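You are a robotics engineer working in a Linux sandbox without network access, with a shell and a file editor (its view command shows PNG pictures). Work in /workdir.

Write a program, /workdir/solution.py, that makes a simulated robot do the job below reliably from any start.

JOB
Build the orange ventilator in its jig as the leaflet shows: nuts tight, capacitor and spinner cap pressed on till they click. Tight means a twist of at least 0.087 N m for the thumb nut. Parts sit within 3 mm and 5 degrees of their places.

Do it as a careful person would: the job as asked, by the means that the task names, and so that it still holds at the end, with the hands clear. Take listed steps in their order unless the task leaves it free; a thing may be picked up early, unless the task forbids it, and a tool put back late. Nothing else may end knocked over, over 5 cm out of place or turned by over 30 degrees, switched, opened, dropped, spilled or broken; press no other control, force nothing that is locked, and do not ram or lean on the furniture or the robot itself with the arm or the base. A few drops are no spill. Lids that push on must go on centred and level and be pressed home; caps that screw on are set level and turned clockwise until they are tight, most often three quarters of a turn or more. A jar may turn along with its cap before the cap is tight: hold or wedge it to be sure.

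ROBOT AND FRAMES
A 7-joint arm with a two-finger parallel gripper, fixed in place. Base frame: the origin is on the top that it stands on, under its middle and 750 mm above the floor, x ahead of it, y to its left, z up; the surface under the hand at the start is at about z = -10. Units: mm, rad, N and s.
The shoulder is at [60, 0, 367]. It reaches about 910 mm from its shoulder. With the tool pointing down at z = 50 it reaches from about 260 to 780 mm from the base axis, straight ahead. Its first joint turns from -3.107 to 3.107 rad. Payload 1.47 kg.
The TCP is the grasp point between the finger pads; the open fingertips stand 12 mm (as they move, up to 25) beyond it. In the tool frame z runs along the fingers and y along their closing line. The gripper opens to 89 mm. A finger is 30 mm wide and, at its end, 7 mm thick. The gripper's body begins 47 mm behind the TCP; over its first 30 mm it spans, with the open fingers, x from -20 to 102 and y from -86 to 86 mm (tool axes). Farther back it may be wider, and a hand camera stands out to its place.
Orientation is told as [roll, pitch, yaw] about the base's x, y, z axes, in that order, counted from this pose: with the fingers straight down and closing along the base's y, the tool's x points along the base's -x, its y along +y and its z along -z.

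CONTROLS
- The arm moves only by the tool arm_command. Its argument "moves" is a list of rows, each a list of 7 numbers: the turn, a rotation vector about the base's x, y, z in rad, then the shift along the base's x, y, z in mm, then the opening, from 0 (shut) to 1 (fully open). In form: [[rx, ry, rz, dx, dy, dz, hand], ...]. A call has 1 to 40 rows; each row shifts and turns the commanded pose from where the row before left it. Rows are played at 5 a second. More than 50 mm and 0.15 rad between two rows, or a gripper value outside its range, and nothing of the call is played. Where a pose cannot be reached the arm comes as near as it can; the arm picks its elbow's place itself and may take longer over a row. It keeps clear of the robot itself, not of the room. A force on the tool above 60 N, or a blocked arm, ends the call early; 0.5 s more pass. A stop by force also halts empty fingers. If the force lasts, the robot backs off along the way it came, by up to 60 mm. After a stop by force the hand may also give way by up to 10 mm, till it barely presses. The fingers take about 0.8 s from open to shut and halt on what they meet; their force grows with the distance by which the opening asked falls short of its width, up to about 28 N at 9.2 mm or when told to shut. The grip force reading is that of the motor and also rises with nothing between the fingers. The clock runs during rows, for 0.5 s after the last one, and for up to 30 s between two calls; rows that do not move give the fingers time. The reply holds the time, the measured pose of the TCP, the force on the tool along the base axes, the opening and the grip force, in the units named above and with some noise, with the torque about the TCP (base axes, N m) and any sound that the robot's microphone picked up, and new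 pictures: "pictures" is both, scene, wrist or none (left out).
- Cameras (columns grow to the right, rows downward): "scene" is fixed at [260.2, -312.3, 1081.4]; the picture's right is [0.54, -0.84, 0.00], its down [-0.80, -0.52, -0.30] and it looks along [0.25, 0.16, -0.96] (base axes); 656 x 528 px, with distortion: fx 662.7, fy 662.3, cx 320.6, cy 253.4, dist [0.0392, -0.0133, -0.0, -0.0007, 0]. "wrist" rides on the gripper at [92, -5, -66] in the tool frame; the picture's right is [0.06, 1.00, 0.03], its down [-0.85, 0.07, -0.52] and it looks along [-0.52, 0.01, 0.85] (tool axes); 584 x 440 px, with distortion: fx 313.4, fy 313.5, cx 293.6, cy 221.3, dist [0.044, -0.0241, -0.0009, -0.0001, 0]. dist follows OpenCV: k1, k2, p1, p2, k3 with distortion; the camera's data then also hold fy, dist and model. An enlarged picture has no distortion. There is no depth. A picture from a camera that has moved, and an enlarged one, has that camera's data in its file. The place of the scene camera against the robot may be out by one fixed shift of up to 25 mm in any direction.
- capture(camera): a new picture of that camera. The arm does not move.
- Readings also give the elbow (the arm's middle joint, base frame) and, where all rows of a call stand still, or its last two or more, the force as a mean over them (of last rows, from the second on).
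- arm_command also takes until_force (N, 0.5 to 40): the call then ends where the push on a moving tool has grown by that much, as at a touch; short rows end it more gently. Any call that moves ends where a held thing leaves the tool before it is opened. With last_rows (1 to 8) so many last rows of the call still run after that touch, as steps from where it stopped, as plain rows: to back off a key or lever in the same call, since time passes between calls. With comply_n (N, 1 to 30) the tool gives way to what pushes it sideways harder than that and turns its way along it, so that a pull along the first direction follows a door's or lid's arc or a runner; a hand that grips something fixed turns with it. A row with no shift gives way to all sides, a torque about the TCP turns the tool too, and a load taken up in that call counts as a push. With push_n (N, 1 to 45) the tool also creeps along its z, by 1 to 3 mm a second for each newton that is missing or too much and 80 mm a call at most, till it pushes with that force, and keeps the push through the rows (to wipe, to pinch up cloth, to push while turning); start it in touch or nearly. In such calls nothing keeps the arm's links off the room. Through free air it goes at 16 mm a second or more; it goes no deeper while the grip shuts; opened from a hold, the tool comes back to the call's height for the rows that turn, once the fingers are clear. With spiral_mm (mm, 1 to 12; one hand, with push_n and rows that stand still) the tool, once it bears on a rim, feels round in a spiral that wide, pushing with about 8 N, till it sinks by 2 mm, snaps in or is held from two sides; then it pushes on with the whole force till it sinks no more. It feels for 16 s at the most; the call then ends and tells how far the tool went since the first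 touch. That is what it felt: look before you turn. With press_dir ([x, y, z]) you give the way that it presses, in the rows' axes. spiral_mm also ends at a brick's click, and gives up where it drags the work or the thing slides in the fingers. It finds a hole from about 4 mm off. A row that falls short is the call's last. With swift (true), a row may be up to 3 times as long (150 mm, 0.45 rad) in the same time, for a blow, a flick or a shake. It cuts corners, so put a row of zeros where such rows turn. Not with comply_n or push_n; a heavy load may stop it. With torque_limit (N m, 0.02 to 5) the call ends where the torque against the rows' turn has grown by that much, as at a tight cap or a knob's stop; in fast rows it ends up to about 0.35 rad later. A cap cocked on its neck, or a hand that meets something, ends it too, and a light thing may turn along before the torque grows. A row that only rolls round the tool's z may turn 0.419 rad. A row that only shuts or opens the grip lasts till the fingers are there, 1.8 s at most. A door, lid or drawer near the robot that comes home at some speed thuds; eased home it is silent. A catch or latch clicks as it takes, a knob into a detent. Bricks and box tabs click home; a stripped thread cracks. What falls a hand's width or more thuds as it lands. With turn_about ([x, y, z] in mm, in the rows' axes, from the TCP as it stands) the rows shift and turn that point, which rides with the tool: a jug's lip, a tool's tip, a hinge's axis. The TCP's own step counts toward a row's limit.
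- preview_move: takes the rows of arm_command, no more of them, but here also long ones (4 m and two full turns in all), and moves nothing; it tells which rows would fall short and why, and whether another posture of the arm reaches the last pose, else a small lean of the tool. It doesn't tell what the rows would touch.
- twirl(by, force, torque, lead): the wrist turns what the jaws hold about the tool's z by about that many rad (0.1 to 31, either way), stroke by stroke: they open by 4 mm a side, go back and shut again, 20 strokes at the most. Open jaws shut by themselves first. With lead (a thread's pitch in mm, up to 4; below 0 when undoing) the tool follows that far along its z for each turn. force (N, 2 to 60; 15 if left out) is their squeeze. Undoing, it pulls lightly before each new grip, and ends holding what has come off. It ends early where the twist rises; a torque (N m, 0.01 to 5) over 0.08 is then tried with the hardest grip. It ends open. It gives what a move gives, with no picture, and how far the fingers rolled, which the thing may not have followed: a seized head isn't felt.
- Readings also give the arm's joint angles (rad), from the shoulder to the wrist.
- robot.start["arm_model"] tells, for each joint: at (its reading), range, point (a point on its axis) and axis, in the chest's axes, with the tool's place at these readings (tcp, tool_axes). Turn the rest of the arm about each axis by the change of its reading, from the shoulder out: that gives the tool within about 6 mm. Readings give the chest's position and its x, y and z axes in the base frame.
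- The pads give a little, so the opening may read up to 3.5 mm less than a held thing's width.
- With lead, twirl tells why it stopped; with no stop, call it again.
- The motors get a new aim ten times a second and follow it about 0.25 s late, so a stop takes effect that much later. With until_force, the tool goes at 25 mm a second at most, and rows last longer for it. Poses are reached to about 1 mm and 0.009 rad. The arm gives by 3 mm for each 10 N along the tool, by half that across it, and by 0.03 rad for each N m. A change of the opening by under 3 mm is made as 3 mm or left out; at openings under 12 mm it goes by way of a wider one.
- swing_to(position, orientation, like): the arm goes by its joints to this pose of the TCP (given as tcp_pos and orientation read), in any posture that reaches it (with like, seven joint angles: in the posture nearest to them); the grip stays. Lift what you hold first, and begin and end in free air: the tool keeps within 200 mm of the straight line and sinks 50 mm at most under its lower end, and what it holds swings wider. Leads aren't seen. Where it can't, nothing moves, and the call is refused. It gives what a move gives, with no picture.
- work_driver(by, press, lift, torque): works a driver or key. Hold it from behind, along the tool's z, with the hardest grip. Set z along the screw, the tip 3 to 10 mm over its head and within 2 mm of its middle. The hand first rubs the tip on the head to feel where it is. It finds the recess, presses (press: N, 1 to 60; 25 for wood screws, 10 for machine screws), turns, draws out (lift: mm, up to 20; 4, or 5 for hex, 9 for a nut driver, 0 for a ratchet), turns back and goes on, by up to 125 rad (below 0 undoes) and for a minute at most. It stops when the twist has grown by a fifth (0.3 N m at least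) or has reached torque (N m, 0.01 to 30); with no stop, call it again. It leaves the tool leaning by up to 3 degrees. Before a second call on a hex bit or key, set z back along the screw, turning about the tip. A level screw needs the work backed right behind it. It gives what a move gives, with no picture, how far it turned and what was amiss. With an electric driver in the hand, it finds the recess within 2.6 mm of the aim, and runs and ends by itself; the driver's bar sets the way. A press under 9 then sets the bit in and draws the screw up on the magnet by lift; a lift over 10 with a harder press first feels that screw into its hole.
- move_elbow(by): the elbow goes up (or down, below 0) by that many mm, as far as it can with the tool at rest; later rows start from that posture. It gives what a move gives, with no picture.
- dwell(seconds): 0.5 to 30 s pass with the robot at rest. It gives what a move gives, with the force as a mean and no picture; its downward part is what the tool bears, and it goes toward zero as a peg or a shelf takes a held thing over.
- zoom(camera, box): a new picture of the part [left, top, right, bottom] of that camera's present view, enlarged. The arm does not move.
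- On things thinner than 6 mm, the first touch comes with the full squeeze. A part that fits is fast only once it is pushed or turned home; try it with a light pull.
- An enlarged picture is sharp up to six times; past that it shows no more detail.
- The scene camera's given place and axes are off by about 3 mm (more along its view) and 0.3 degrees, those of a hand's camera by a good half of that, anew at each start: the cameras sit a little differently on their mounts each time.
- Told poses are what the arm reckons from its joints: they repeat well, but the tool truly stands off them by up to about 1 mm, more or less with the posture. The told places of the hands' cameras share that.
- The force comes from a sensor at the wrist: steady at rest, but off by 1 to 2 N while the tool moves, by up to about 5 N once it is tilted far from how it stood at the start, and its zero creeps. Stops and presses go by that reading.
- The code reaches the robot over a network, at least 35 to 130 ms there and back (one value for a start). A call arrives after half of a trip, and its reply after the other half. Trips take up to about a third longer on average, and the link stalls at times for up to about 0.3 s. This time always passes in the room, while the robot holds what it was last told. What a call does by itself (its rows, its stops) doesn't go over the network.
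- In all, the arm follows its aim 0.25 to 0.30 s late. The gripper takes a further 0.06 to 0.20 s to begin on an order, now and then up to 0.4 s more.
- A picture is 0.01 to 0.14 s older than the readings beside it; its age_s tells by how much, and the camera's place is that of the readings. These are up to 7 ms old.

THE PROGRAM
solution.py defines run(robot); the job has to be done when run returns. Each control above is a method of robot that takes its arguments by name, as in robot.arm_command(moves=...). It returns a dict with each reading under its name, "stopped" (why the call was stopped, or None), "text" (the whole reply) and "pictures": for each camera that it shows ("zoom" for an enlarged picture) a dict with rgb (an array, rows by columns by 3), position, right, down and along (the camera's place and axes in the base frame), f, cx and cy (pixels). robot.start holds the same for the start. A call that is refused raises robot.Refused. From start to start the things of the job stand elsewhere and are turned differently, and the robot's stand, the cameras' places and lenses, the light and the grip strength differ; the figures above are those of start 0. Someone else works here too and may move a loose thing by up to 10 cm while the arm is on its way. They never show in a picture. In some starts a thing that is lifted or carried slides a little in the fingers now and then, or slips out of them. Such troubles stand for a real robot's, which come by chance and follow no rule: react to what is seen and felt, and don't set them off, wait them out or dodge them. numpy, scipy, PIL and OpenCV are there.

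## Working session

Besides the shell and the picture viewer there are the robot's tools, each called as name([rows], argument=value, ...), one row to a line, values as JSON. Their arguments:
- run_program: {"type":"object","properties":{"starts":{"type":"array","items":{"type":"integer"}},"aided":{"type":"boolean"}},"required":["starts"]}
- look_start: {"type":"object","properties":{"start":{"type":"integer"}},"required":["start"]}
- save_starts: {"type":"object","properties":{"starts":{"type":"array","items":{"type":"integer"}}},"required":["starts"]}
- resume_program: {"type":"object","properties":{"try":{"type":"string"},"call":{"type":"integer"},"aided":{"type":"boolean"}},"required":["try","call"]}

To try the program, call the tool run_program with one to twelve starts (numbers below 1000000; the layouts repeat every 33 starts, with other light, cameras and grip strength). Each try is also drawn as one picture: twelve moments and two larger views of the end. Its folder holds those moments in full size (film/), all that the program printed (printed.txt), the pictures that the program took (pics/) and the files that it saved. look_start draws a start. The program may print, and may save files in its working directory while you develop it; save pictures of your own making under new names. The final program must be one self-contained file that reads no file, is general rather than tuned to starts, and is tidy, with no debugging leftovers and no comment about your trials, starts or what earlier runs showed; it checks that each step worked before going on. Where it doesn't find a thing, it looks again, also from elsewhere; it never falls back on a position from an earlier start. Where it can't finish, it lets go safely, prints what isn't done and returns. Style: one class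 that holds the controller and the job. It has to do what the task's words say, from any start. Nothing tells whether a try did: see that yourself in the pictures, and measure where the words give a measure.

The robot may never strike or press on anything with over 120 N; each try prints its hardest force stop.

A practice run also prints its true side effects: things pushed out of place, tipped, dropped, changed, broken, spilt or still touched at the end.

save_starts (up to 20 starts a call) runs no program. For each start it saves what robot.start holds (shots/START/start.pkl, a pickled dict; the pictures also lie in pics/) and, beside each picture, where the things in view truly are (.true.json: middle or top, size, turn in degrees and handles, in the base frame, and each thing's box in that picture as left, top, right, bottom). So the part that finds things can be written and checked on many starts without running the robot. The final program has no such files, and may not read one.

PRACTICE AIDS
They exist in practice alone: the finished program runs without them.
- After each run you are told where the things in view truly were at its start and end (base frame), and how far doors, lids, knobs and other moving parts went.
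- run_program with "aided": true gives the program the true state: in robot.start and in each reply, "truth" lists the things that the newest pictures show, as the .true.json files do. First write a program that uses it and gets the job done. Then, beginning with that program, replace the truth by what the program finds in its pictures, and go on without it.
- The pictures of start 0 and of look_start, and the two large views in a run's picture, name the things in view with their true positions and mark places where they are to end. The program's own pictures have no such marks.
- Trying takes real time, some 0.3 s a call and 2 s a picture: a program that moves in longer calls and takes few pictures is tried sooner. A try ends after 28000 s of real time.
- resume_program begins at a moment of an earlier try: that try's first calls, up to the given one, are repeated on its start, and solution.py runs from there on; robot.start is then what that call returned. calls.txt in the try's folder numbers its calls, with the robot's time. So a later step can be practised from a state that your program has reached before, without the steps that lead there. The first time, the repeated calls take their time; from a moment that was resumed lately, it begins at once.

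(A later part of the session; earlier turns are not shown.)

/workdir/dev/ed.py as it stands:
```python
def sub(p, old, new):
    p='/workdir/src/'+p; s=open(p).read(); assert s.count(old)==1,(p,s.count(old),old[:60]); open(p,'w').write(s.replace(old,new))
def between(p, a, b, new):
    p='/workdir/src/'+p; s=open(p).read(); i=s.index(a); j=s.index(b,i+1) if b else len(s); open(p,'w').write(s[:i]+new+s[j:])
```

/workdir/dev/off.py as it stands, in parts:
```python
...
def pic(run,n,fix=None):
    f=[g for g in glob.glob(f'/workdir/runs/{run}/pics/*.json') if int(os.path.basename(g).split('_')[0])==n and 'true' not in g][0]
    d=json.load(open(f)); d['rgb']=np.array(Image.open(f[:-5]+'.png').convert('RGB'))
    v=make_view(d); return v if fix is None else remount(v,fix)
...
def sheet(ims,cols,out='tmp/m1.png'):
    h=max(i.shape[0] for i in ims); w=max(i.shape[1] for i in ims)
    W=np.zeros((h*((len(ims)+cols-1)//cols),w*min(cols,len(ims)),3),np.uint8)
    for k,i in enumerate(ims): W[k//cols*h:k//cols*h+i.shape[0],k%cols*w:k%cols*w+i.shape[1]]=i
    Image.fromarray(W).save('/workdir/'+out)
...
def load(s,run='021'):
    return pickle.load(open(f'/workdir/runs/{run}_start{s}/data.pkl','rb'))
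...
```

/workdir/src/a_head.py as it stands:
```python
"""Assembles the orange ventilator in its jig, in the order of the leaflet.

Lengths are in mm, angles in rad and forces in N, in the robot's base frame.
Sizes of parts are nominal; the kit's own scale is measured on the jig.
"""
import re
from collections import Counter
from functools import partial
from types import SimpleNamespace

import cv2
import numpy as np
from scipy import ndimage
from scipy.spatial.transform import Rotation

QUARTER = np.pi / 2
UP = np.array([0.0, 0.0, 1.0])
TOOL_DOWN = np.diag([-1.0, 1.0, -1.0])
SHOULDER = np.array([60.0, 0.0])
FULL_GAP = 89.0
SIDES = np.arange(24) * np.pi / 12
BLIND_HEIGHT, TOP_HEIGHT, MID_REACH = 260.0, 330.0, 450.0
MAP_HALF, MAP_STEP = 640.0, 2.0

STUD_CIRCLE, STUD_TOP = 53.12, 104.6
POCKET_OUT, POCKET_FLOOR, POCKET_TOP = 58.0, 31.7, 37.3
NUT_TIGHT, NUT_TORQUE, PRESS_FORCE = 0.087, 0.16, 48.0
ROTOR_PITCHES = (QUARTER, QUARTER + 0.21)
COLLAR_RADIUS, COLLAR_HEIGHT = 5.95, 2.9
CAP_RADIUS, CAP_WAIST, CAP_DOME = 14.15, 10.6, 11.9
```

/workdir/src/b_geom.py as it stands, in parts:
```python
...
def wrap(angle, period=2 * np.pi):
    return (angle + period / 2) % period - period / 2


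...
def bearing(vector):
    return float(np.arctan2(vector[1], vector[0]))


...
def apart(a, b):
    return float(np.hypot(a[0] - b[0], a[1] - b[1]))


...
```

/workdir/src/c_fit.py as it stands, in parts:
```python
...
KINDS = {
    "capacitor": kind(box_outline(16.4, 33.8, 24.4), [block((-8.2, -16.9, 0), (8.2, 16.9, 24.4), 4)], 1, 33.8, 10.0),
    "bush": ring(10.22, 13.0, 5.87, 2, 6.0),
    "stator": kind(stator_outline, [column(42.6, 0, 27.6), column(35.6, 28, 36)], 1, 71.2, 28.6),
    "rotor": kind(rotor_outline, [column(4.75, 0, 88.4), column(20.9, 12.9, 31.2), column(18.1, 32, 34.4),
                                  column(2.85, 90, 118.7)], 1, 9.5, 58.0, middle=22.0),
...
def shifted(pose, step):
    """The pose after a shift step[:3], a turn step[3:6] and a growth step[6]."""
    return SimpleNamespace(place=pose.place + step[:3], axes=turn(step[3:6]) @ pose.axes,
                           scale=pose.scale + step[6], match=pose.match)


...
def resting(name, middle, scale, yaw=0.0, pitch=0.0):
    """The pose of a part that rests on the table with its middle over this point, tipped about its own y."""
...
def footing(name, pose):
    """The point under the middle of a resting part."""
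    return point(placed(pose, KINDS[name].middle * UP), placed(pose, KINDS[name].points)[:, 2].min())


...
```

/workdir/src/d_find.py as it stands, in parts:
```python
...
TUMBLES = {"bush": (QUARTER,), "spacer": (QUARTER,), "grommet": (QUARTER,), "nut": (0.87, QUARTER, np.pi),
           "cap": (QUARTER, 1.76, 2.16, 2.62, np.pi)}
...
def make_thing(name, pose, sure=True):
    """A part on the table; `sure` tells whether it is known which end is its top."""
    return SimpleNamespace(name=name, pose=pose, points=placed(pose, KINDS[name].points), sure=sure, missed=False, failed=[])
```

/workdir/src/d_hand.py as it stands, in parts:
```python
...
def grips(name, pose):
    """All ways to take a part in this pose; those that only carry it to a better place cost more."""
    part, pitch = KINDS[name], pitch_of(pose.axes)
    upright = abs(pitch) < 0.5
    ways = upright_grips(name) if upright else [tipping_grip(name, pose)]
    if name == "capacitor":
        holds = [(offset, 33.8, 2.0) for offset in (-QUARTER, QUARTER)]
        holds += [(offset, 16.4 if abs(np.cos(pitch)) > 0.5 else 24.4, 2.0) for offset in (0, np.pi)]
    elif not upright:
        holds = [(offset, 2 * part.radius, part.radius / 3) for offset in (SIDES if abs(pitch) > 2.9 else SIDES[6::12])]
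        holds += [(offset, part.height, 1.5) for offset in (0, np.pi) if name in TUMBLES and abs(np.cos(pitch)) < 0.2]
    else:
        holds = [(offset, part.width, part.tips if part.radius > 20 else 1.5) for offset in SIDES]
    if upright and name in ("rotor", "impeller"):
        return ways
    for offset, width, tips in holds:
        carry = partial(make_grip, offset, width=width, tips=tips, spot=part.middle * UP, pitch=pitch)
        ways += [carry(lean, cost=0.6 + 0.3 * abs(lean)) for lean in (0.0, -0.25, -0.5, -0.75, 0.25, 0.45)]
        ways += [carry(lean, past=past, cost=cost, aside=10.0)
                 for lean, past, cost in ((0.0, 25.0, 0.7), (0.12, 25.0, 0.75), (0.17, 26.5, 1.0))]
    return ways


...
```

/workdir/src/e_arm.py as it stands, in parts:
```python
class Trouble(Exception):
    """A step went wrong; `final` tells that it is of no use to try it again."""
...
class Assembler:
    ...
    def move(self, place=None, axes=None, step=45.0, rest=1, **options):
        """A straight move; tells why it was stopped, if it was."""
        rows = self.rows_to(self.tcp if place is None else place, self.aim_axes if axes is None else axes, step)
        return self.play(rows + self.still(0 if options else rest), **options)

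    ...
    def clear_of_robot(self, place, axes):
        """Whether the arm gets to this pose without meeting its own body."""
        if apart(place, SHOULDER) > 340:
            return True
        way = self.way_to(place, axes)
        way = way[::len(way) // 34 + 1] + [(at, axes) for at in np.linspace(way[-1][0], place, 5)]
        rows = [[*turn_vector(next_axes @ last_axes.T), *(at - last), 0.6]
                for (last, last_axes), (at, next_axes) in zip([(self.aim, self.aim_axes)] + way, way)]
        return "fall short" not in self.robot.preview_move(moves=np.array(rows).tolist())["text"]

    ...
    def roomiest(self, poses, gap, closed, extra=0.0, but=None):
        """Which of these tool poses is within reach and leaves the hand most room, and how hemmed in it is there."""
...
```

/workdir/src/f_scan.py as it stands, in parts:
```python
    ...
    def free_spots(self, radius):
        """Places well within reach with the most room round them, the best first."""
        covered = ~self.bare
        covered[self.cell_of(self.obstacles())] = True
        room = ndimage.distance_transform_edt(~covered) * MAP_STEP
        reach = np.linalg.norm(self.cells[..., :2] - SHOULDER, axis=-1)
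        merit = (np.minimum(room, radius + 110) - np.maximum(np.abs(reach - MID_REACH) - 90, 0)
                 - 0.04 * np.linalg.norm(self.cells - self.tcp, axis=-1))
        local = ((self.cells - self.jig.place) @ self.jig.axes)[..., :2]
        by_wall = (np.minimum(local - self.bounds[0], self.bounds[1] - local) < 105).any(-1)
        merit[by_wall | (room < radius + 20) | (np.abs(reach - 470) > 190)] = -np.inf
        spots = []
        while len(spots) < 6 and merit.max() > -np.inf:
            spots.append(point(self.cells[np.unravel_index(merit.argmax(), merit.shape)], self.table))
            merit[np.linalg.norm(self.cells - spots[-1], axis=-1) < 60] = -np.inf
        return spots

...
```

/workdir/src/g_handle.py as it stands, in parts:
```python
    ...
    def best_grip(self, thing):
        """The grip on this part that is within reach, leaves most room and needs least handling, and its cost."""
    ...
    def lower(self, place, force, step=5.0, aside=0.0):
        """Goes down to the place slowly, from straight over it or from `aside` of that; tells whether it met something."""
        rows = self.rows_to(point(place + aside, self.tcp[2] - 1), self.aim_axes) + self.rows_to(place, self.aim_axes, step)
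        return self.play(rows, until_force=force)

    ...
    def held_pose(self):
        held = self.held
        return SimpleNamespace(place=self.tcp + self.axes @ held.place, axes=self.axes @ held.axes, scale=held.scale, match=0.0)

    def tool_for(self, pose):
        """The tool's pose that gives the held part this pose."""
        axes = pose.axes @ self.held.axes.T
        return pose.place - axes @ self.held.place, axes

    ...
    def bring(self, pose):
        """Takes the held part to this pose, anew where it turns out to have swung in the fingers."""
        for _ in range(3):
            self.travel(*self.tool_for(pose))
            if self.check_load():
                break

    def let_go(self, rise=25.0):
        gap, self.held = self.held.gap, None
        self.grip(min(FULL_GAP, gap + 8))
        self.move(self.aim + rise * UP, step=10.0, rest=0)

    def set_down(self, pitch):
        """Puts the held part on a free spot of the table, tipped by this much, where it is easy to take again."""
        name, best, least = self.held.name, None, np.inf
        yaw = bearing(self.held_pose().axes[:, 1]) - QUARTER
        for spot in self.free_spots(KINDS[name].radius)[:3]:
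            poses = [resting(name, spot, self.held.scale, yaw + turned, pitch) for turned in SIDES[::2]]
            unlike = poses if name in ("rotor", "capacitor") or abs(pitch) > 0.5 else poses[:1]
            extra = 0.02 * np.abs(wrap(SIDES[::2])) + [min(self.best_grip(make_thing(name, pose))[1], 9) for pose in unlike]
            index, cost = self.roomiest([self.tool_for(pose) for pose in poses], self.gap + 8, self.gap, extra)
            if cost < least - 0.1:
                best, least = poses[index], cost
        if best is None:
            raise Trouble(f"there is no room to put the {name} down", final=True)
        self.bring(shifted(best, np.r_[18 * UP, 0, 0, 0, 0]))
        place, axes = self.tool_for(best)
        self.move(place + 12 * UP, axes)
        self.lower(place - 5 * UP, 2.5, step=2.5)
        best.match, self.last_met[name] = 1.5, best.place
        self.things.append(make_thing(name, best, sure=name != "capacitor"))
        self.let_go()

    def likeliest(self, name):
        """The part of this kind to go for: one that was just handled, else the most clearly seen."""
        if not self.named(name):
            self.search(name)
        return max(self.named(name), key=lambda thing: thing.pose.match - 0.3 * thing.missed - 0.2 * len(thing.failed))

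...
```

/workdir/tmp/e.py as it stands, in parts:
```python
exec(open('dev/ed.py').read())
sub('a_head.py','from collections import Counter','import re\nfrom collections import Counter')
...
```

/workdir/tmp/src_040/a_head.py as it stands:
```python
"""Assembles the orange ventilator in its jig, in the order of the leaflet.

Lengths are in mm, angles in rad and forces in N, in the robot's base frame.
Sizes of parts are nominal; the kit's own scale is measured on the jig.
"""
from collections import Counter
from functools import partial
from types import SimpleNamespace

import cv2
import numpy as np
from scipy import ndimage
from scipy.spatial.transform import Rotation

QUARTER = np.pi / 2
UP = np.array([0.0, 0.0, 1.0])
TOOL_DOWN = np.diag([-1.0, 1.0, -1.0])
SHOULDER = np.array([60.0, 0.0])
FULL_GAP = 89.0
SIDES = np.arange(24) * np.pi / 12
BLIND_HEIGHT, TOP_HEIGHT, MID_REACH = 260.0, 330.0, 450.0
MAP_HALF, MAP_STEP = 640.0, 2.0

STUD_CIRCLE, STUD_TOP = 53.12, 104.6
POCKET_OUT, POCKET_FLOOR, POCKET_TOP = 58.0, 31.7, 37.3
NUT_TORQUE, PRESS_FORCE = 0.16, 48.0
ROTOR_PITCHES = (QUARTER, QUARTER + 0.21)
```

```bash
cd /workdir && sed -n 200,290p src/e_arm.py; grep -n "^def \|^[A-Z_]* =" src/c_fit.py src/b_geom.py src/a_head.py; sed -n '/^def cap_outline/,/^def /p;/^def freedom/,$p' src/c_fit.py
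```

```text
        obstacles = np.vstack([self.obstacles(but), TRUNK + self.table * UP])
        costs = extra + np.array([crowding(obstacles, place, axes, gap, closed)
                                  + 0.01 * wrap(side_of(axes) - bearing(place[:2] - SHOULDER)) ** 2 for place, axes in poses])
        for index in np.argsort(costs):
            place, axes = poses[index]
            if all(self.posture(place + rise * UP, axes) is not None for rise in (0, 70)) and self.clear_of_robot(place, axes):
                return index, costs[index]
        return None, np.inf

    # ------------------------------------------------------------ the cameras

    def picture(self, camera="wrist"):
        view = make_view(self.robot.capture(camera=camera)["pictures"][camera])
        return remount(view, self.mount_fix) if camera == "wrist" else view

    def wrist_view(self):
        """The wrist camera where it is now, without a new picture."""
        view = SimpleNamespace(**vars(self.lens))
        view.eye, view.axes = self.tcp + self.axes @ self.lens_place, self.axes @ self.lens_axes
        return remount(view, self.mount_fix)

    def close_up(self, points, margin):
        """An enlarged wrist picture that takes in these points and a margin about them."""
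        view, points = self.wrist_view(), np.atleast_2d(points)
        pixels = project(view, points)
        pad = margin * view.focal[0] / max(((points - view.eye) @ view.axes[:, 2]).min(), 50.0)
        size = np.array(view.rgb.shape[1::-1])
        low, high = np.clip(pixels.min(0) - pad, 0, size - 20), np.clip(pixels.max(0) + pad, 20, size)
        box = [int(v) for v in (*low, *np.maximum(high, low + 20))]
        return remount(make_view(self.robot.zoom(camera="wrist", box=box)["pictures"]["zoom"]), self.mount_fix)

    def look_down(self, target, height, side):
        """Takes the wrist camera over the target, looking straight down, as near to `side` as can be reached."""
        for pull in (0, 60, -60, 120, -120, 200):
            eye = point(target[:2] - pull * unit(target[:2] - SHOULDER), self.table + height)
            for offset in sorted(np.arange(-3.0, 3.1, 0.25), key=abs):
                down = -heading(side + offset)
                axes = np.array([np.cross(down, -UP), down, -UP]).T @ self.lens_axes.T
                place = eye - axes @ self.lens_place
                if self.posture(place, axes) is not None:
                    return self.travel(place, axes)
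        raise Trouble("no view from above can be reached")

    def look_at(self, target, distance, side):
        """Puts the target in the middle of the wrist camera's picture, with the fingers down."""
        axes = tool_axes(side)
        self.travel(target - axes @ (self.lens_axes[:, 2] * distance + self.lens_place), axes)

    # ------------------------------------------------------------ the jig

    def sight_jig(self, guess):
        """Looks down on a place; the jig's pose and the picture of it if it is there."""
        self.look_down(guess, 330, bearing(guess[:2] - SHOULDER) + 1.6)
        for place in jig_sightings(self.picture(), self.table + 34)[:2]:
            view = self.close_up(place, 80)
            for centre in jig_sightings(view, self.table + 34)[:1]:
                seat = sweep(view, seat_outline, make_pose(point(centre, self.table)), 10)
                seat = fit([view], seat_outline, seat, freedom(across=2, up=3, scale=0.03), (5, 3, 2))
                pose = make_pose(seat.place, pocket_bearing(view, seat.place, self.table)[0])
                pose = fit([view], jig_outline, pose, freedom(across=2, up=5, yaw=0.03, scale=0.03), (12, 9, 6, 4, 3, 2))
                if pose.match > 0.55:
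                    return pose, view
        return None, None

    def find_jig(self):
        """Finds the jig, and from views all round it the kit's scale, the table and the camera's true mount."""
        places = jig_sightings(make_view(self.robot.start["pictures"]["scene"]), 25)[:2]
        places += [point(SHOULDER, 0) + 470 * heading(azimuth) for azimuth in (-0.2, 0.5, -0.9, 0.15, -0.55, -1.3)]
        for place in places:
            pose, top = self.sight_jig(place)
            if pose is not None:
                break
        else:
            raise Trouble("the jig was not found")
        azimuth, views = bearing(pose.place[:2] - SHOULDER), [top]
        for side, distance, aside in ((2.5, 230, 0), (1.1, 300, 60), (-1.1, 300, -60), (-2.5, 230, 0)):
            self.look_at(pose.place + 60 * UP + aside * heading(azimuth + side + np.pi / 2), distance, azimuth + side)
            views.append(self.close_up(np.vstack([placed(pose, stud_places() + STUD_TOP * UP), pose.place + 20 * UP]), 14))
        self.jig = fit(views, jig_outline, pose, freedom(across=3, up=5, yaw=0.03, scale=0.03),
                       (10, 9, 7, 5, 4, 3, 2, 2), search=12, mount=np.array([2, 2, 2, 0.003, 0.003, 0.003]))
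        if self.jig.match < 0.5:
            raise Trouble("the views of the jig do not agree")
        self.mount_fix, self.table, self.scale = self.jig.fix, self.jig.place[2], self.jig.scale
src/c_fit.py:7:def circle(radius, z, count=48, centre=(0.0, 0.0)):
src/c_fit.py:12:def near_arc(eye, radius, z, count=48, sign=1):
src/c_fit.py:17:def rim(eye, radius, z, count, facing):
src/c_fit.py:22:def line(start, end, count):
src/c_fit.py:28:def flanks(eye, radius, low, high, count, centre=(0.0, 0.0)):
src/c_fit.py:36:def dome(eye, radius, top, count, centre=(0.0, 0.0)):
src/c_fit.py:46:def stud_places():
src/c_fit.py:51:def thread_edges(eye, stud):
src/c_fit.py:55:def studs_outline(eye):
src/c_fit.py:59:def seat_outline(eye):
src/c_fit.py:63:def jig_outline(eye):
src/c_fit.py:67:def pocket_outline(eye):
src/c_fit.py:78:def ring_outline(radius, height, bore, collar=0.0):
src/c_fit.py:89:def collar_outline(eye):
src/c_fit.py:93:def box_outline(length, width, height):
src/c_fit.py:110:def cap_outline(eye):
src/c_fit.py:124:def stator_outline(eye):
src/c_fit.py:128:def shaft_outline(eye):
src/c_fit.py:133:def rotor_outline(eye):
src/c_fit.py:139:def shell_outline(eye):
src/c_fit.py:148:def hub_outline(eye):
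src/c_fit.py:152:def blade_points(radii, shares):
src/c_fit.py:161:def impeller_outline(eye):
src/c_fit.py:169:def column(radius, low, high, centre=(0.0, 0.0)):
src/c_fit.py:176:def block(low, high, step):
src/c_fit.py:183:def kind(outline, points, count, width, tips, middle=None):
src/c_fit.py:194:def ring(radius, height, bore, count, tips, collar=0.0):
src/c_fit.py:199:KINDS = {
src/c_fit.py:217:JIG_POINTS = np.vstack([block((-66.5, -66.5, 0), (66.5, 66.5, 10.3), 4), block((48, -21, 27), (70, 21, POCKET_TOP), 5),
src/c_fit.py:222:STAND = block((-130, -130, 0), (137, 213, 100), 9)
src/c_fit.py:223:TRUNK = np.vstack([column(85, 100, 260, SHOULDER), column(60, 260, 440, SHOULDER)])
src/c_fit.py:228:def make_pose(place, yaw=0.0, scale=1.0):
src/c_fit.py:232:def shifted(pose, step):
src/c_fit.py:238:def swung(pose, pivot, vector):
src/c_fit.py:242:def placed(pose, local):
src/c_fit.py:246:def drawn(view, outline, pose):
src/c_fit.py:256:def contrast(difference):
src/c_fit.py:261:def edge_offsets(view, pixels, normals, reach):
src/c_fit.py:272:def fit(views, outline, pose, freedom, reaches=(10, 7, 5, 3, 2), search=0.0, mount=None):
src/c_fit.py:322:def refit(view, outline, pose, others, *limits, **options):
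src/c_fit.py:329:def freedom(across=0.0, up=0.0, tilt=0.0, yaw=0.0, scale=0.0):
src/c_fit.py:334:def edge_map(view, sector):
src/c_fit.py:344:def sweep(view, outline, pose, radius):
src/c_fit.py:364:def resting(name, middle, scale, yaw=0.0, pitch=0.0):
src/c_fit.py:373:def footing(name, pose):
src/c_fit.py:378:def overturned(name, pose, axis=1):
src/c_fit.py:383:def pitch_of(axes):
src/b_geom.py:5:def turn(vector):
src/b_geom.py:9:def turn_vector(matrix):
src/b_geom.py:13:def angle_between(axes, other):
src/b_geom.py:17:def wrap(angle, period=2 * np.pi):
src/b_geom.py:21:def heading(angle):
src/b_geom.py:26:def bearing(vector):
src/b_geom.py:30:def unit(vector):
src/b_geom.py:34:def point(xy, z):
src/b_geom.py:38:def apart(a, b):
src/b_geom.py:42:def tool_axes(side, lean=0.0):
src/b_geom.py:47:def side_of(axes):
src/b_geom.py:51:def tip_reach(gap):
src/b_geom.py:58:def make_view(picture):
src/b_geom.py:66:def remount(view, fix):
src/b_geom.py:73:def distort(xy, dist):
src/b_geom.py:82:def project(view, points):
src/b_geom.py:88:def on_level(view, pixels, z):
src/b_geom.py:97:def in_frame(view, pixels, margin=0.0):
src/b_geom.py:102:def sample(image, pixels):
src/b_geom.py:108:def tones(view):
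src/b_geom.py:117:def level_grid(centre, half, step):
src/b_geom.py:124:def disc_mean(image, radius):
src/a_head.py:16:QUARTER = np.pi / 2
src/a_head.py:17:UP = np.array([0.0, 0.0, 1.0])
src/a_head.py:18:TOOL_DOWN = np.diag([-1.0, 1.0, -1.0])
src/a_head.py:19:SHOULDER = np.array([60.0, 0.0])
src/a_head.py:20:FULL_GAP = 89.0
src/a_head.py:21:SIDES = np.arange(24) * np.pi / 12
src/a_head.py:28:ROTOR_PITCHES = (QUARTER, QUARTER + 0.21)
def cap_outline(eye):
    """A low cylinder under a flattened dome."""
    stretch, waist = np.array([CAP_RADIUS, CAP_RADIUS, CAP_DOME]), CAP_WAIST * UP
    sight = (eye - waist) / stretch
    share = 1 / (sight @ sight)
    across = unit(np.cross(UP, sight))
    over = np.cross(unit(sight), across)
    angles = np.arange(60)[:, None] * np.pi / 30
    edge = sight * share + np.sqrt(1 - share) * (np.cos(angles) * across + np.sin(angles) * over)
    contour = np.hstack([waist + edge * stretch, unit((np.cos(angles) * over - np.sin(angles) * across) * stretch)])
    edges = [contour[edge[:, 2] > 0], flanks(eye, CAP_RADIUS, 1, CAP_WAIST, 6), rim(eye, CAP_RADIUS, 0.0, 60, -1)]
    return np.vstack(edges + [circle(3.4, 0.0, 30)] * int(eye[2] < 0))


def stator_outline(eye):
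def freedom(across=0.0, up=0.0, tilt=0.0, yaw=0.0, scale=0.0):
    spread = np.array([across, across, up, tilt, tilt, yaw, scale])
    return np.diag(spread)[spread > 0]


def edge_map(view, sector):
    """How clearly each pixel lies on an edge whose normal points into this eighth of a half turn."""
    if sector not in view.edges:
        by_y, by_x = np.gradient(cv2.GaussianBlur(tones(view), (0, 0), 1.5), axis=(0, 1))
        for k, (c, s, _) in enumerate(heading(np.arange(8) * np.pi / 8).astype(np.float32)):
            clear = np.maximum(contrast(c * by_x + s * by_y) - contrast(c * by_y - s * by_x), 0)
            view.edges[k] = clear / (clear + 0.02)
    return view.edges[sector]


def sweep(view, outline, pose, radius):
    """Slides the pose level, by up to `radius`, to where most of its outline lies on edges."""
    local, pixels, normals = drawn(view, outline, pose)
    if len(pixels) < 8:
        return SimpleNamespace(**{**vars(pose), "match": 0.0})
    middle = placed(pose, local.mean(0))
    span = int(min(radius * view.focal[0] / ((middle - view.eye) @ view.axes[:, 2]), 260)) + 2
    sectors = np.round(np.arctan2(normals[:, 1], normals[:, 0]) / np.pi * 8).astype(int) % 8
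    score = np.zeros((2 * span + 1, 2 * span + 1), np.float32)
    for sector in set(sectors):
        edge = np.pad(edge_map(view, sector), span)
        for u, v in np.round(pixels[sectors == sector]).astype(int):
            score += edge[v:v + 2 * span + 1, u:u + 2 * span + 1]
    v, u = np.unravel_index(score.argmax(), score.shape)
    shift = on_level(view, project(view, middle) + [u - span, v - span], middle[2]) - middle
    found = shifted(pose, np.r_[shift, 0, 0, 0, 0])
    found.match = float(score.max() / len(pixels))
    return found


def resting(name, middle, scale, yaw=0.0, pitch=0.0):
    """The pose of a part that rests on the table with its middle over this point, tipped about its own y."""
    part = KINDS[name]
    pose = make_pose(middle, yaw, scale)
    pose.axes = pose.axes @ turn([0.0, pitch, 0.0])
    pose.place = pose.place - scale * point(part.middle * pose.axes[:, 2], (part.points @ pose.axes[2]).min())
    return pose


def footing(name, pose):
    """The point under the middle of a resting part."""
    return point(placed(pose, KINDS[name].middle * UP), placed(pose, KINDS[name].points)[:, 2].min())


def overturned(name, pose, axis=1):
    """The pose after half a turn about one of the part's own axes."""
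    return swung(pose, placed(pose, KINDS[name].height / 2 * UP), np.pi * pose.axes[:, axis])


def pitch_of(axes):
    return float(np.arctan2(-axes[2, 0], axes[2, 2]))
```

```bash
cd /workdir && cat dev/mtest.py dev/meas.py dev/t3.py; cat dev/sum.sh dev/lg.sh; sed -n 1,200p dev/off.py | grep -n "^def "
```

```text
exec(open('/workdir/dev/off.py').read())
from multiprocessing import Pool
R=[r for r in pickle.load(open('/workdir/tmp/meas.pkl','rb')) if r['name'] in TUMBLES and r['m']>.2]
def work(r):
    cv2.setNumThreads(1); name=r['name']
    v=pic(r['run'],r['k'],r['fix']); was=make_pose(point(r['place'],r['table']),0,r['scale'])
    G=guesses(v,name,footing(name,was),was.scale,True,10)
    F=sorted([fit([v],KINDS[name].outline,g,freedom(across=3,yaw=.1,scale=.02),search=10) for g in G],key=lambda p:-p.match)
    return [(round(np.degrees(abs(pitch_of(p.axes)))),round(p.match,2)) for p in F],off_colour(name,v,F[0],r['tt'])
if __name__=='__main__':
    with Pool(2) as p: O=p.map(work,R)
    C=Counter()
    for r,(o,c) in zip(R,O):
        C[r['name'],r['tilt'] and round(r['tilt'],-1),o[0][0]]+=1
        if c>0 or o[0][1]<.62 or len(o)>1 and o[0][1]-o[1][1]<.08: print(r['run'],r['f'],r['name'],r['tilt'],o,round(c,2))
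    print(C)
exec(open('/workdir/dev/off.py').read())
import re
def measures(run, who='measure'):
    a=state(run,0); Z=[]
    for f in glob.glob(f'/workdir/runs/{run}/pics/*zoom.json'):
        d=json.load(open(f)); Z.append((int(os.path.basename(f).split('_')[0]),np.array(d['position']),np.array([d['right'],d['down'],d['along']]).T))
    Z.sort(key=lambda z:z[0]); out=[]; tcp=None; last=-1
    for l in open(f'/workdir/runs/{run}/log.txt'):
        m=re.match(r'#(\d+) t\d+ .*? p(\[[^]]*\])',l)
        if m: call,tcp=int(m[1]),np.array(eval(m[2]))
        m=re.match(r'  f(\d+) '+who+r' (.*?) m([\d.]+) at \[([^]]*)\].* s([\d.]+) (?:.*tilt (\d+))?',l)
        if m:
            c=[z for z in Z if z[0]>max(last,call-3) and abs(np.linalg.norm(z[1]-tcp)-np.linalg.norm(a.lens_place))<.6 and np.linalg.norm(z[1]-z[2]@a.lens_axes.T@a.lens_place-tcp)<1.5]
            if c: last=c[0][0]; out.append(dict(run=run,f=int(m[1]),name=m[2],m=float(m[3]),place=np.array(m[4].split(),float),s=float(m[5]),tilt=m[6] and int(m[6]),k=last,call=call,fix=a.mount_fix,table=a.table,tt=a.table_tone,scale=a.scale))
    return out
if __name__=='__main__':
    R=[]
    for r in sorted(glob.glob('/workdir/runs/0[3-9]*/state_0.pkl')):
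        try: R+=measures(r.split('/')[-2])
        except Exception as e: print(r,e)
    pickle.dump(R,open('/workdir/tmp/meas.pkl','wb')); print(Counter((r['name'],r['tilt'] and round(r['tilt'],-1)) for r in R))
@guarded
def run(robot):
    a = prepare(robot); rng = np.random.default_rng(int(abs(a.jig.place[0] * 100)))
    for name in ['cap', 'nut', 'cap', 'nut', 'grommet', 'cap', 'nut', 'spacer', 'bush', 'capacitor']:
        log('== STEP', name, name)
        try:
            a.attempt(a.fetch, name)
            spot = min(a.free_spots(14), key=lambda s: apart(s, a.jig.place)); h = rng.uniform(45, 100)
            a.travel(spot + h * UP, tool_axes(bearing(spot[:2] - SHOULDER) + np.pi + rng.uniform(-.5, .5), rng.uniform(0.3, 0.7)))
            a.held = None; a.last_met[name] = spot; a.grip(60.0); a.play(a.still(5))
            n0 = a.robot.n; seen = []
            take = a.take
            def spy(thing):
                p = round(np.degrees(pitch_of(thing.pose.axes)))
                try: return take(thing)
                finally: seen.append(f"{p}>{np.degrees(pitch_of(thing.pose.axes)):.0f}")
            a.take = spy
            others = a.named(name)
            for t in others: t.name = 'stator'
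            try: a.attempt(a.fetch, name, tries=4)
            finally:
                del a.take
                for t in others: t.name = name
            n = snap(a.close_up(a.held_pose().place, 25).rgb)
            print(name, f'h{h:.0f}', ' '.join(seen), 'calls', n0, a.robot.n - n0, f'f{n}')
            a.set_down(0.0)
        except Trouble as t:
            print(name, 'FAILED', t, a.robot.n); a.attempt(a.recover)
#!/bin/bash
# one-paragraph summary of runs
for r in "$@"; do python3 - $r <<'P'
import sys,re
L=open(f'/workdir/runs/{sys.argv[1]}/log.txt').read().split('\n'); out=[]; n=0; t=0; hard=0; call=0
for l in L:
    m=re.match(r'#(\d+) t(\d+)',l)
    if m: call,t=m.groups()
    if m and 'until_force' in l and ': 8.0' not in l: n+=1
    m=re.search(r'hardest at (\d+)',l)
    if m and int(m[1])>hard: hard=int(m[1]); out.append(f'<HARD {hard} #{call}>')
    if 'heard' in l and 'thud' in l: out.append(f'<thud #{call}>')
    if l.startswith('== STEP'): out.append('|'+l.split()[2])
    if l.startswith('  took'):
        n=0; w=l.split(); 
        if w[w.index('pitch')+1]!='None': out.append('mv')
    if l.startswith('  put'): out.append(f"p{n}:{re.search(r'foot (\S+)',l)[1]}" if n>1 else '')
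    if 'TROUBLE' in l: out.append(f'<{l[13:]} #{call}>')
    if 'Traceback' in l or 'REFUSED' in l: out.append('<<'+l[:80])
print(sys.argv[1],f't{t}',' '.join(x for x in out if x))
P
done
#!/bin/bash
# compact log: lg.sh RUN WIDTH FROM TO
sed -e 's/stops so far: [0-9]*, the hardest at [0-9]* N[ |]*//' runs/$1/log.txt | grep -vE "^#[0-9]+ t[0-9]+ (arm_c[0-9]+|swing0) +(\{'until_force': 4.0\} )?p.* F\[-?[01]\.[0-9], -?[01]\.[0-9], -?[0-9]\.[0-9]\] gap[0-9.]+ gf[0-9.-]+ q3=[-0-9.]+ *$" | sed -n "/${3:-.}/,/${4:-NEVER}/p" | sed -e 's/the force on the tool changed by as much as was asked.*lies[^|]*/F/' -e "s/{'until_force': /{uf/" -e 's/  */ /g' -e 's/ turn \[ *-\?0\. -\?0\. -\?0\. *\]//' -e 's/ at \[[^]]*\]//' -e 's/, /,/g' -e 's/ r\[[^]]*\]//' -e 's/ gf[-0-9.]*//' -e 's/ s[01]\.[0-9]*//' -e 's/true-est/T/' -e 's/ tilt 0//' -e 's/ foot -\?[0-9.]*$//' -e 's/ moved//' -e 's/stopped in row/st/' -e 's/arm_c/c/' -e 's/ q3=-\?0\.[0-3]//' -e 's/^ //' | cut -c1-${2:-200}
5:def fake(s):
11:def pic(run,n,fix=None):
15:def overlay(v,ol,p,w=None):
19:def sheet(ims,cols,out='tmp/m1.png'):
24:def dims(views,make,d0,poses,sig=1.5,reaches=(14,10,7,5,3,2,2),yaw=False):
42:def joint(items,d0,pose,sig,mount=(2,2,2,.003,.003,.003),reaches=(12,9,7,5,3,2,2),zsig=0):
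60:def truth(s):
62:def load(s,run='021'):
64:def patch(v,place,half,n=64):
68:def state(run,tag):
74:def mapimg(a,marks=(),k=0.7):
84:def views_of(run,c,after=0,before=9999,count=6,half=40,n=260,kind=''):
95:def tool_of(a,run,k):
```

```bash
cd /workdir && cat > tmp/p1.py <<'E'
exec(open('dev/ed.py').read())
sub('src/f_scan.py','''        while len(spots) < 6 and merit.max() > -np.inf:''','''        while len(spots) < 9 and merit.max() > -np.inf:''')
sub('src/f_scan.py','''axis=-1) < 60] = -np.inf''','''axis=-1) < 90] = -np.inf''')
sub('src/e_arm.py','''        if apart(place, SHOULDER) > 340:
''','''        if min(apart(place, SHOULDER), apart(place - 260 * axes[:, 2], SHOULDER)) > 340:
''')
between('src/g_handle.py','    def set_down(self, pitch):','    def likeliest','''    def retake_cost(self, name, pose):
        """How hard it would be to get on with a part that lay in this pose."""
        way, cost = self.best_grip(make_thing(name, pose))
        return 9.0 if way is None else cost + (way.cost >= CARRY_COST)

    def resting_place(self, pitch):
        """A pose on a free spot of the table for the held part, tipped by this much, where it is easy to take again."""
        name, best, least = self.held.name, None, np.inf
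        yaw = bearing(self.held_pose().axes[:, 1]) - QUARTER
        for spot in self.free_spots(KINDS[name].radius):
            poses = [resting(name, spot, self.held.scale, yaw + turned, pitch) for turned in SIDES[::2]]
            unlike = poses if name in ("rotor", "capacitor") or abs(pitch) > 0.5 else poses[:1]
            extra = 0.02 * np.abs(wrap(SIDES[::2])) + [self.retake_cost(name, pose) for pose in unlike]
            index, cost = self.roomiest([self.tool_for(pose) for pose in poses], self.gap + 8, self.gap, extra)
            if cost < least - 0.1:
                best, least = poses[index], cost
            if least < 0.25:
                break
        if best is None:
            raise Trouble(f"there is no room to put the {name} down", final=True)
        return best

    def set_down(self, pitch):
        """Puts the held part on the table, tipped by this much; a small one is left to settle the last of the way."""
        name, pose = self.held.name, self.resting_place(pitch)
        short = np.clip(wrap(self.held.pitch - pitch), -0.33, 0.33) * (name in TUMBLES and pitch == 0)
        release = resting(name, footing(name, pose), pose.scale, bearing(pose.axes[:, 1]) - QUARTER, pitch + short)
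        self.bring(shifted(release, np.r_[18 * UP, 0, 0, 0, 0]))
        place, axes = self.tool_for(release)
        self.move(place + 12 * UP, axes)
        self.lower(place - 5 * UP, 2.5, step=2.5)
        pose.match, self.last_met[name] = 1.5, pose.place
        self.things.append(make_thing(name, pose, sure=name != "capacitor"))
        self.let_go()

''')
E
cat dev/ed.py; sed -n 1,30p src/a_head.py; sed -n '/^def kind/,/^JIG_POINTS/p' src/c_fit.py; ls runs | tail -8; for r in runs/047*; do echo $r; grep -v "^$" $r/printed.txt | grep -E "^(cap|nut|grommet|spacer|bush|capacitor) " | cut -c1-100; done
```

```text
def sub(p, old, new):
    p='/workdir/src/'+p; s=open(p).read(); assert s.count(old)==1,(p,s.count(old),old[:60]); open(p,'w').write(s.replace(old,new))
def between(p, a, b, new):
    p='/workdir/src/'+p; s=open(p).read(); i=s.index(a); j=s.index(b,i+1) if b else len(s); open(p,'w').write(s[:i]+new+s[j:])
"""Assembles the orange ventilator in its jig, in the order of the leaflet.

Lengths are in mm, angles in rad and forces in N, in the robot's base frame.
Sizes of parts are nominal; the kit's own scale is measured on the jig.
"""
import re
from collections import Counter
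from functools import partial
from types import SimpleNamespace

import cv2
import numpy as np
from scipy import ndimage
from scipy.spatial.transform import Rotation

QUARTER = np.pi / 2
UP = np.array([0.0, 0.0, 1.0])
TOOL_DOWN = np.diag([-1.0, 1.0, -1.0])
SHOULDER = np.array([60.0, 0.0])
FULL_GAP = 89.0
SIDES = np.arange(24) * np.pi / 12
BLIND_HEIGHT, TOP_HEIGHT, MID_REACH = 260.0, 330.0, 450.0
MAP_HALF, MAP_STEP = 640.0, 2.0

STUD_CIRCLE, STUD_TOP = 53.12, 104.6
POCKET_OUT, POCKET_FLOOR, POCKET_TOP = 58.0, 31.7, 37.3
NUT_TIGHT, NUT_TORQUE, PRESS_FORCE = 0.087, 0.16, 48.0
ROTOR_PITCHES = (QUARTER, QUARTER + 0.21)
COLLAR_RADIUS, COLLAR_HEIGHT = 5.95, 2.9
CAP_RADIUS, CAP_WAIST, CAP_DOME = 14.15, 10.6, 11.9
def kind(outline, points, count, width, tips, middle=None):
    """A kind of part: its shape, how many there are, the width at which it is held and the fingertips' height on it.

    `enough` is the match by which it is recognised; a small outline matches more easily by chance.
    """
    points = np.vstack(points)
    height, radius = points[:, 2].max(), np.hypot(*points[:, :2].T).max()
    return SimpleNamespace(outline=outline, points=points, count=count, width=width, tips=tips, height=height,
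                           radius=radius, middle=middle or height / 2, enough=0.54 if radius > 20 else 0.64)


def ring(radius, height, bore, count, tips, collar=0.0):
    points = [column(radius, collar, height)] + [circle(COLLAR_RADIUS, 0.0, 24)[:, :3]] * bool(collar)
    return kind(ring_outline(radius, height, bore, collar), points, count, 2 * radius, tips, (collar + height) / 2)


KINDS = {
    "capacitor": kind(box_outline(16.4, 33.8, 24.4), [block((-8.2, -16.9, 0), (8.2, 16.9, 24.4), 4)], 1, 33.8, 10.0),
    "bush": ring(10.22, 13.0, 5.87, 2, 6.0),
    "stator": kind(stator_outline, [column(42.6, 0, 27.6), column(35.6, 28, 36)], 1, 71.2, 28.6),
    "rotor": kind(rotor_outline, [column(4.75, 0, 88.4), column(20.9, 12.9, 31.2), column(18.1, 32, 34.4),
                                  column(2.85, 90, 118.7)], 1, 9.5, 58.0, middle=22.0),
    "spacer": ring(8.5, 11.3, 6.0, 1, 2.5),
    "front shell": kind(shell_outline, [column(45, 0, 32.3), column(14.4, 33, 46.4)]
                        + [column(8, 28, 32.3, 54 * heading(k * np.pi / 2)) for k in range(4)], 1, 28.8, 33.8, middle=30.0),
    "grommet": ring(7.03, 9.3, 3.6, 4, 1.5),
    "nut": ring(8.35, 12.15, 2.68, 4, 3.5, collar=COLLAR_HEIGHT),
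    "impeller": kind(impeller_outline, [column(20.85, 0, 20.7), blade_points(np.linspace(22, 88, 16), np.linspace(0, 1, 20))
                                        .reshape(-1, 3)], 1, 41.7, 10.5, middle=15.0),
    "cap": kind(cap_outline, [column(CAP_RADIUS, 0, CAP_WAIST)]
                + [circle(CAP_RADIUS * c, CAP_WAIST + CAP_DOME * s, 20)[:, :3] for c, s, _ in heading(SIDES[1:7])],
                1, 28.0, 2.5, middle=9.0),
}

JIG_POINTS = np.vstack([block((-66.5, -66.5, 0), (66.5, 66.5, 10.3), 4), block((48, -21, 27), (70, 21, POCKET_TOP), 5),
046_start50
046_start52
047_start33
047_start36
047_start38
047_start41
047_start48
047_start49
runs/047_start33
cap h92 0>90 90>90 90>150 150>-0 150>90 90>150 90>101 101>101 0>-0 calls 77 216 f41
nut h51 90>90 0>-0 calls 336 34 f56
cap h76 0>-0 calls 393 22 f63
nut h86 90>90 90>90 0>-0 calls 440 52 f77
grommet h59 0>-0 0>-0 calls 517 45 f86
cap h92 180>180 180>180 -90>101 0>-0 calls 587 77 f102
nut h49 90>90 90>90 0>-0 calls 687 56 f118
spacer h100 90>90 0>-0 calls 766 38 f127
bush h69 90>90 90>90 0>-0 calls 833 57 f139
capacitor h70 0>-180 -180>-180 -90>-90 0>-0 calls 953 94 f161
runs/047_start36
cap h97 0>-0 calls 74 20 f8
nut h50 0>-0 calls 120 19 f16
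cap h90 0>-0 calls 162 19 f22
nut h62 90>90 90>90 0>-0 calls 206 67 f35
grommet h86 90>90 0>-0 calls 299 38 f44
cap h49 90>90 0>-0 calls 361 39 f53
nut h94 90>90 90>90 0>-0 calls 424 60 f69
spacer FAILED the spacer is out of reach 579
bush h49 0>-0 calls 599 19 f79
capacitor h51 -90>-90 -90>-90 0>-0 calls 663 56 f94
runs/047_start38
cap h75 0>-0 0>-0 calls 82 32 f9
nut h54 0>-0 calls 139 19 f17
cap h76 0>-0 calls 186 20 f23
nut h48 0>-0 calls 234 20 f31
grommet FAILED the fingers did not close on the grommet 367
cap h60 150>90 0>150 90>90 0>-0 calls 386 168 f62
nut h99 0>180 180>180 -90>90 90>90 0>-0 calls 578 101 f86
spacer h99 90>90 90>90 0>-0 calls 704 58 f99
bush h46 90>90 0>-0 calls 787 37 f108
capacitor FAILED the capacitor could not be taken as it has to be 1603
runs/047_start41
cap FAILED the cap is not where it was 361
nut h92 90>90 90>90 0>-0 calls 381 58 f26
cap FAILED no cap was found 559
nut h76 50>50 50>50 0>-0 calls 580 53 f42
grommet h88 90>90 90>90 0>-0 calls 676 65 f57
cap FAILED no cap was found 860
nut h85 0>180 -90>-0 calls 877 45 f71
spacer h65 90>90 90>90 0>-0 calls 948 54 f83
bush h61 0>-0 calls 1028 18 f89
capacitor h89 -90>-90 -90>-90 0>-0 calls 1089 54 f105
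runs/047_start48
cap h68 101>101 101>101 0>-0 calls 83 56 f14
nut FAILED the nut was not made out 256
cap FAILED the cap could not be taken as it has to be 670
nut h80 0>-0 calls 690 19 f108
grommet h93 90>90 90>90 0>90 90>90 0>90 90>90 0>90 90>90 0>-0 calls 734 181 f141
cap h81 90>101 101>90 0>-0 calls 973 59 f161
nut h49 0>-0 calls 1056 18 f169
spacer h91 90>90 90>90 0>-0 calls 1100 58 f181
bush h54 0>-0 calls 1182 18 f187
capacitor h47 -90>-90 -90>-90 0>-0 calls 1261 56 f206
runs/047_start49
cap FAILED the arm did not get where it was sent 123
nut FAILED no nut was found 295
cap FAILED the cap slipped out of the fingers 434
nut h53 50>50 0>-0 calls 454 36 f42
grommet h74 90>90 90>90 90>90 0>90 90>90 0>-0 calls 514 111 f64
cap h71 0>-0 calls 727 22 f84
nut h71 50>50 50>50 90>90 90>90 0>-0 calls 774 96 f103
spacer h55 0>-0 calls 894 20 f109
bush h52 0>-0 calls 942 21 f115
capacitor h54 0>-0 calls 1028 22 f128
```

```bash
cd /workdir && sed -i "s#'src/#'#" tmp/p1.py && cat >> tmp/p1.py <<'E'
sub('d_hand.py','''        ways += [carry(lean, cost=0.6 + 0.3 * abs(lean)) for lean in (0.0, -0.25, -0.5, -0.75, 0.25, 0.45)]
        ways += [carry(lean, past=past, cost=cost, aside=10.0)
                 for lean, past, cost in ((0.0, 25.0, 0.7), (0.12, 25.0, 0.75), (0.17, 26.5, 1.0))]''','''        ways += [carry(lean, cost=CARRY_COST + 0.3 * abs(lean)) for lean in (0.0, -0.25, -0.5, -0.75, 0.25, 0.45)]
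        ways += [carry(lean, past=past, cost=CARRY_COST + cost, aside=10.0)
                 for lean, past, cost in ((0.0, 25.0, 0.1), (0.12, 25.0, 0.15), (0.17, 26.5, 0.4))]''')
sub('a_head.py','MAP_HALF, MAP_STEP = 640.0, 2.0\n','MAP_HALF, MAP_STEP = 640.0, 2.0\nCARRY_COST = 0.6\n')
E
python3 tmp/p1.py && python3 dev/meas.py && python3 - <<'E'
import pickle
R=pickle.load(open('/workdir/tmp/meas.pkl','rb'))
for r in R:
    if r['name']=='cap' and r['run'][:3] in('046','047') and (r['tilt'] or r['m']<.7): print(r['run'],r['f'],r['k'],r['m'],r['tilt'],end=' | ')
E
sed -n 11,24p dev/off.py; grep -n "tilt" dev/harness.py
```

```text
Counter({('cap', None): 225, ('nut', 0): 165, ('grommet', 0): 123, ('capacitor', 90): 92, ('bush', 0): 66, ('nut', None): 38, ('capacitor', 0): 34, ('spacer', 0): 31, ('nut', 90): 29, ('grommet', 90): 28, ('stator', 0): 27, ('front shell', 0): 26, ('impeller', 0): 26, ('rotor', 0): 20, ('spacer', None): 14, ('capacitor', None): 13, ('nut', 180): 12, ('rotor', 90): 10, ('spacer', 90): 8, ('bush', None): 7, ('nut', 50): 6, ('grommet', 180): 6, ('grommet', None): 5, ('rotor', 100): 2, ('spacer', 180): 2, ('cap', 0): 1, ('bush', 90): 1})
046_start38 15 208 0.68 None | 046_start38 33 419 0.57 None | 046_start38 35 450 0.55 None | 046_start38 36 462 0.65 None | 046_start47 19 310 0.49 None | 046_start47 37 478 0.51 None | 046_start47 39 512 0.31 None | 046_start47 40 646 0.31 None | 046_start52 11 168 0.33 None | 047_start33 6 110 0.54 None | 047_start33 7 116 0.62 None | 047_start33 11 143 0.45 None | 047_start33 13 155 0.45 None | 047_start33 14 159 0.49 None | 047_start33 15 169 0.46 None | 047_start33 16 174 0.49 None | 047_start33 17 178 0.48 None | 047_start33 20 197 0.64 None | 047_start33 21 203 0.33 None | 047_start33 22 224 0.5 None | 047_start33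 23 229 0.61 None | 047_start33 24 234 0.59 None | 047_start33 25 238 0.68 None | 047_start33 28 259 0.45 None | 047_start33 29 263 0.52 None | 047_start33 60 456 0.47 None | 047_start33 61 458 0.51 None | 047_start33 88 633 0.49 None | 047_start36 48 423 0.47 None | 047_start38 47 449 0.59 None | 047_start38 48 454 0.51 None | 047_start38 49 458 0.61 None | 047_start38 50 464 0.43 None | 047_start38 51 548 0.48 None | 047_start38 52 552 0.58 None | 047_start38 53 558 0.46 None | 047_start38 54 562 0.57 None | 047_start41 6 167 0.48 None | 047_start41 7 173 0.41 None | 047_start41 8 247 0.53 None | 047_start41 9 251 0.51 None | 047_start41 10 256 0.68 None | 047_start41 11 269 0.43 None | 047_start41 12 400 0.52 None | 047_start41 13 406 0.42 None | 047_start49 14 348 0.69 None | 047_start49 15 378 0.62 None | 047_start49 66 698 0.51 None | 047_start49 67 702 0.59 None | 047_start49 68 706 0.67 None | 047_start49 69 710 0.5 None | 047_start49 72 729 0.56 None | 047_start49 73 736 0.65 None | 047_start49 74 740 0.63 None | 047_start49 75 745 0.54 None | 047_start49 76 755 0.62 None | 047_start49 77 759 0.63 None | 047_start49 78 764 0.58 None | 047_start49 79 768 0.6 None | 047_start49 80 777 0.57 None | 047_start49 82 803 0.51 None | def pic(run,n,fix=None):
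    f=[g for g in glob.glob(f'/workdir/runs/{run}/pics/*.json') if int(os.path.basename(g).split('_')[0])==n and 'true' not in g][0]
    d=json.load(open(f)); d['rgb']=np.array(Image.open(f[:-5]+'.png').convert('RGB'))
    v=make_view(d); return v if fix is None else remount(v,fix)
def overlay(v,ol,p,w=None):
    im=v.rgb.copy()
    for u,t in drawn(v,ol,p)[1]: cv2.circle(im,(int(u*16),int(t*16)),16,(255,0,255),-1,cv2.LINE_AA,4)
    return im if w is None else cv2.resize(im,(w,im.shape[0]*w//im.shape[1]),interpolation=cv2.INTER_AREA)
def sheet(ims,cols,out='tmp/m1.png'):
    h=max(i.shape[0] for i in ims); w=max(i.shape[1] for i in ims)
    W=np.zeros((h*((len(ims)+cols-1)//cols),w*min(cols,len(ims)),3),np.uint8)
    for k,i in enumerate(ims): W[k//cols*h:k//cols*h+i.shape[0],k%cols*w:k%cols*w+i.shape[1]]=i
    Image.fromarray(W).save('/workdir/'+out)
def dims(views,make,d0,poses,sig=1.5,reaches=(14,10,7,5,3,2,2),yaw=False):
62:        t = f"true-est {(x['centre'] - c).round(1)} tilt {x['tilt']} foot {x['foot_top_z'][0]}"
```

```bash
cd /workdir && cat > tmp/c1.py <<'E'
exec(open('/workdir/dev/off.py').read())
R=[r for r in pickle.load(open('/workdir/tmp/meas.pkl','rb')) if r['name']=='cap' and r['run'][:3] in('046','047') and r['m']<.7]
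ims=[]
for i,r in enumerate(R):
    v=pic(r['run'],r['k'],r['fix']); im=cv2.resize(v.rgb,(150,130),interpolation=cv2.INTER_AREA)
    cv2.putText(im,f"{i}",(2,12),0,.45,(255,0,0),1); ims.append(im)
sheet(ims,10)
E
python3 tmp/c1.py
```

```text
(no output)
```

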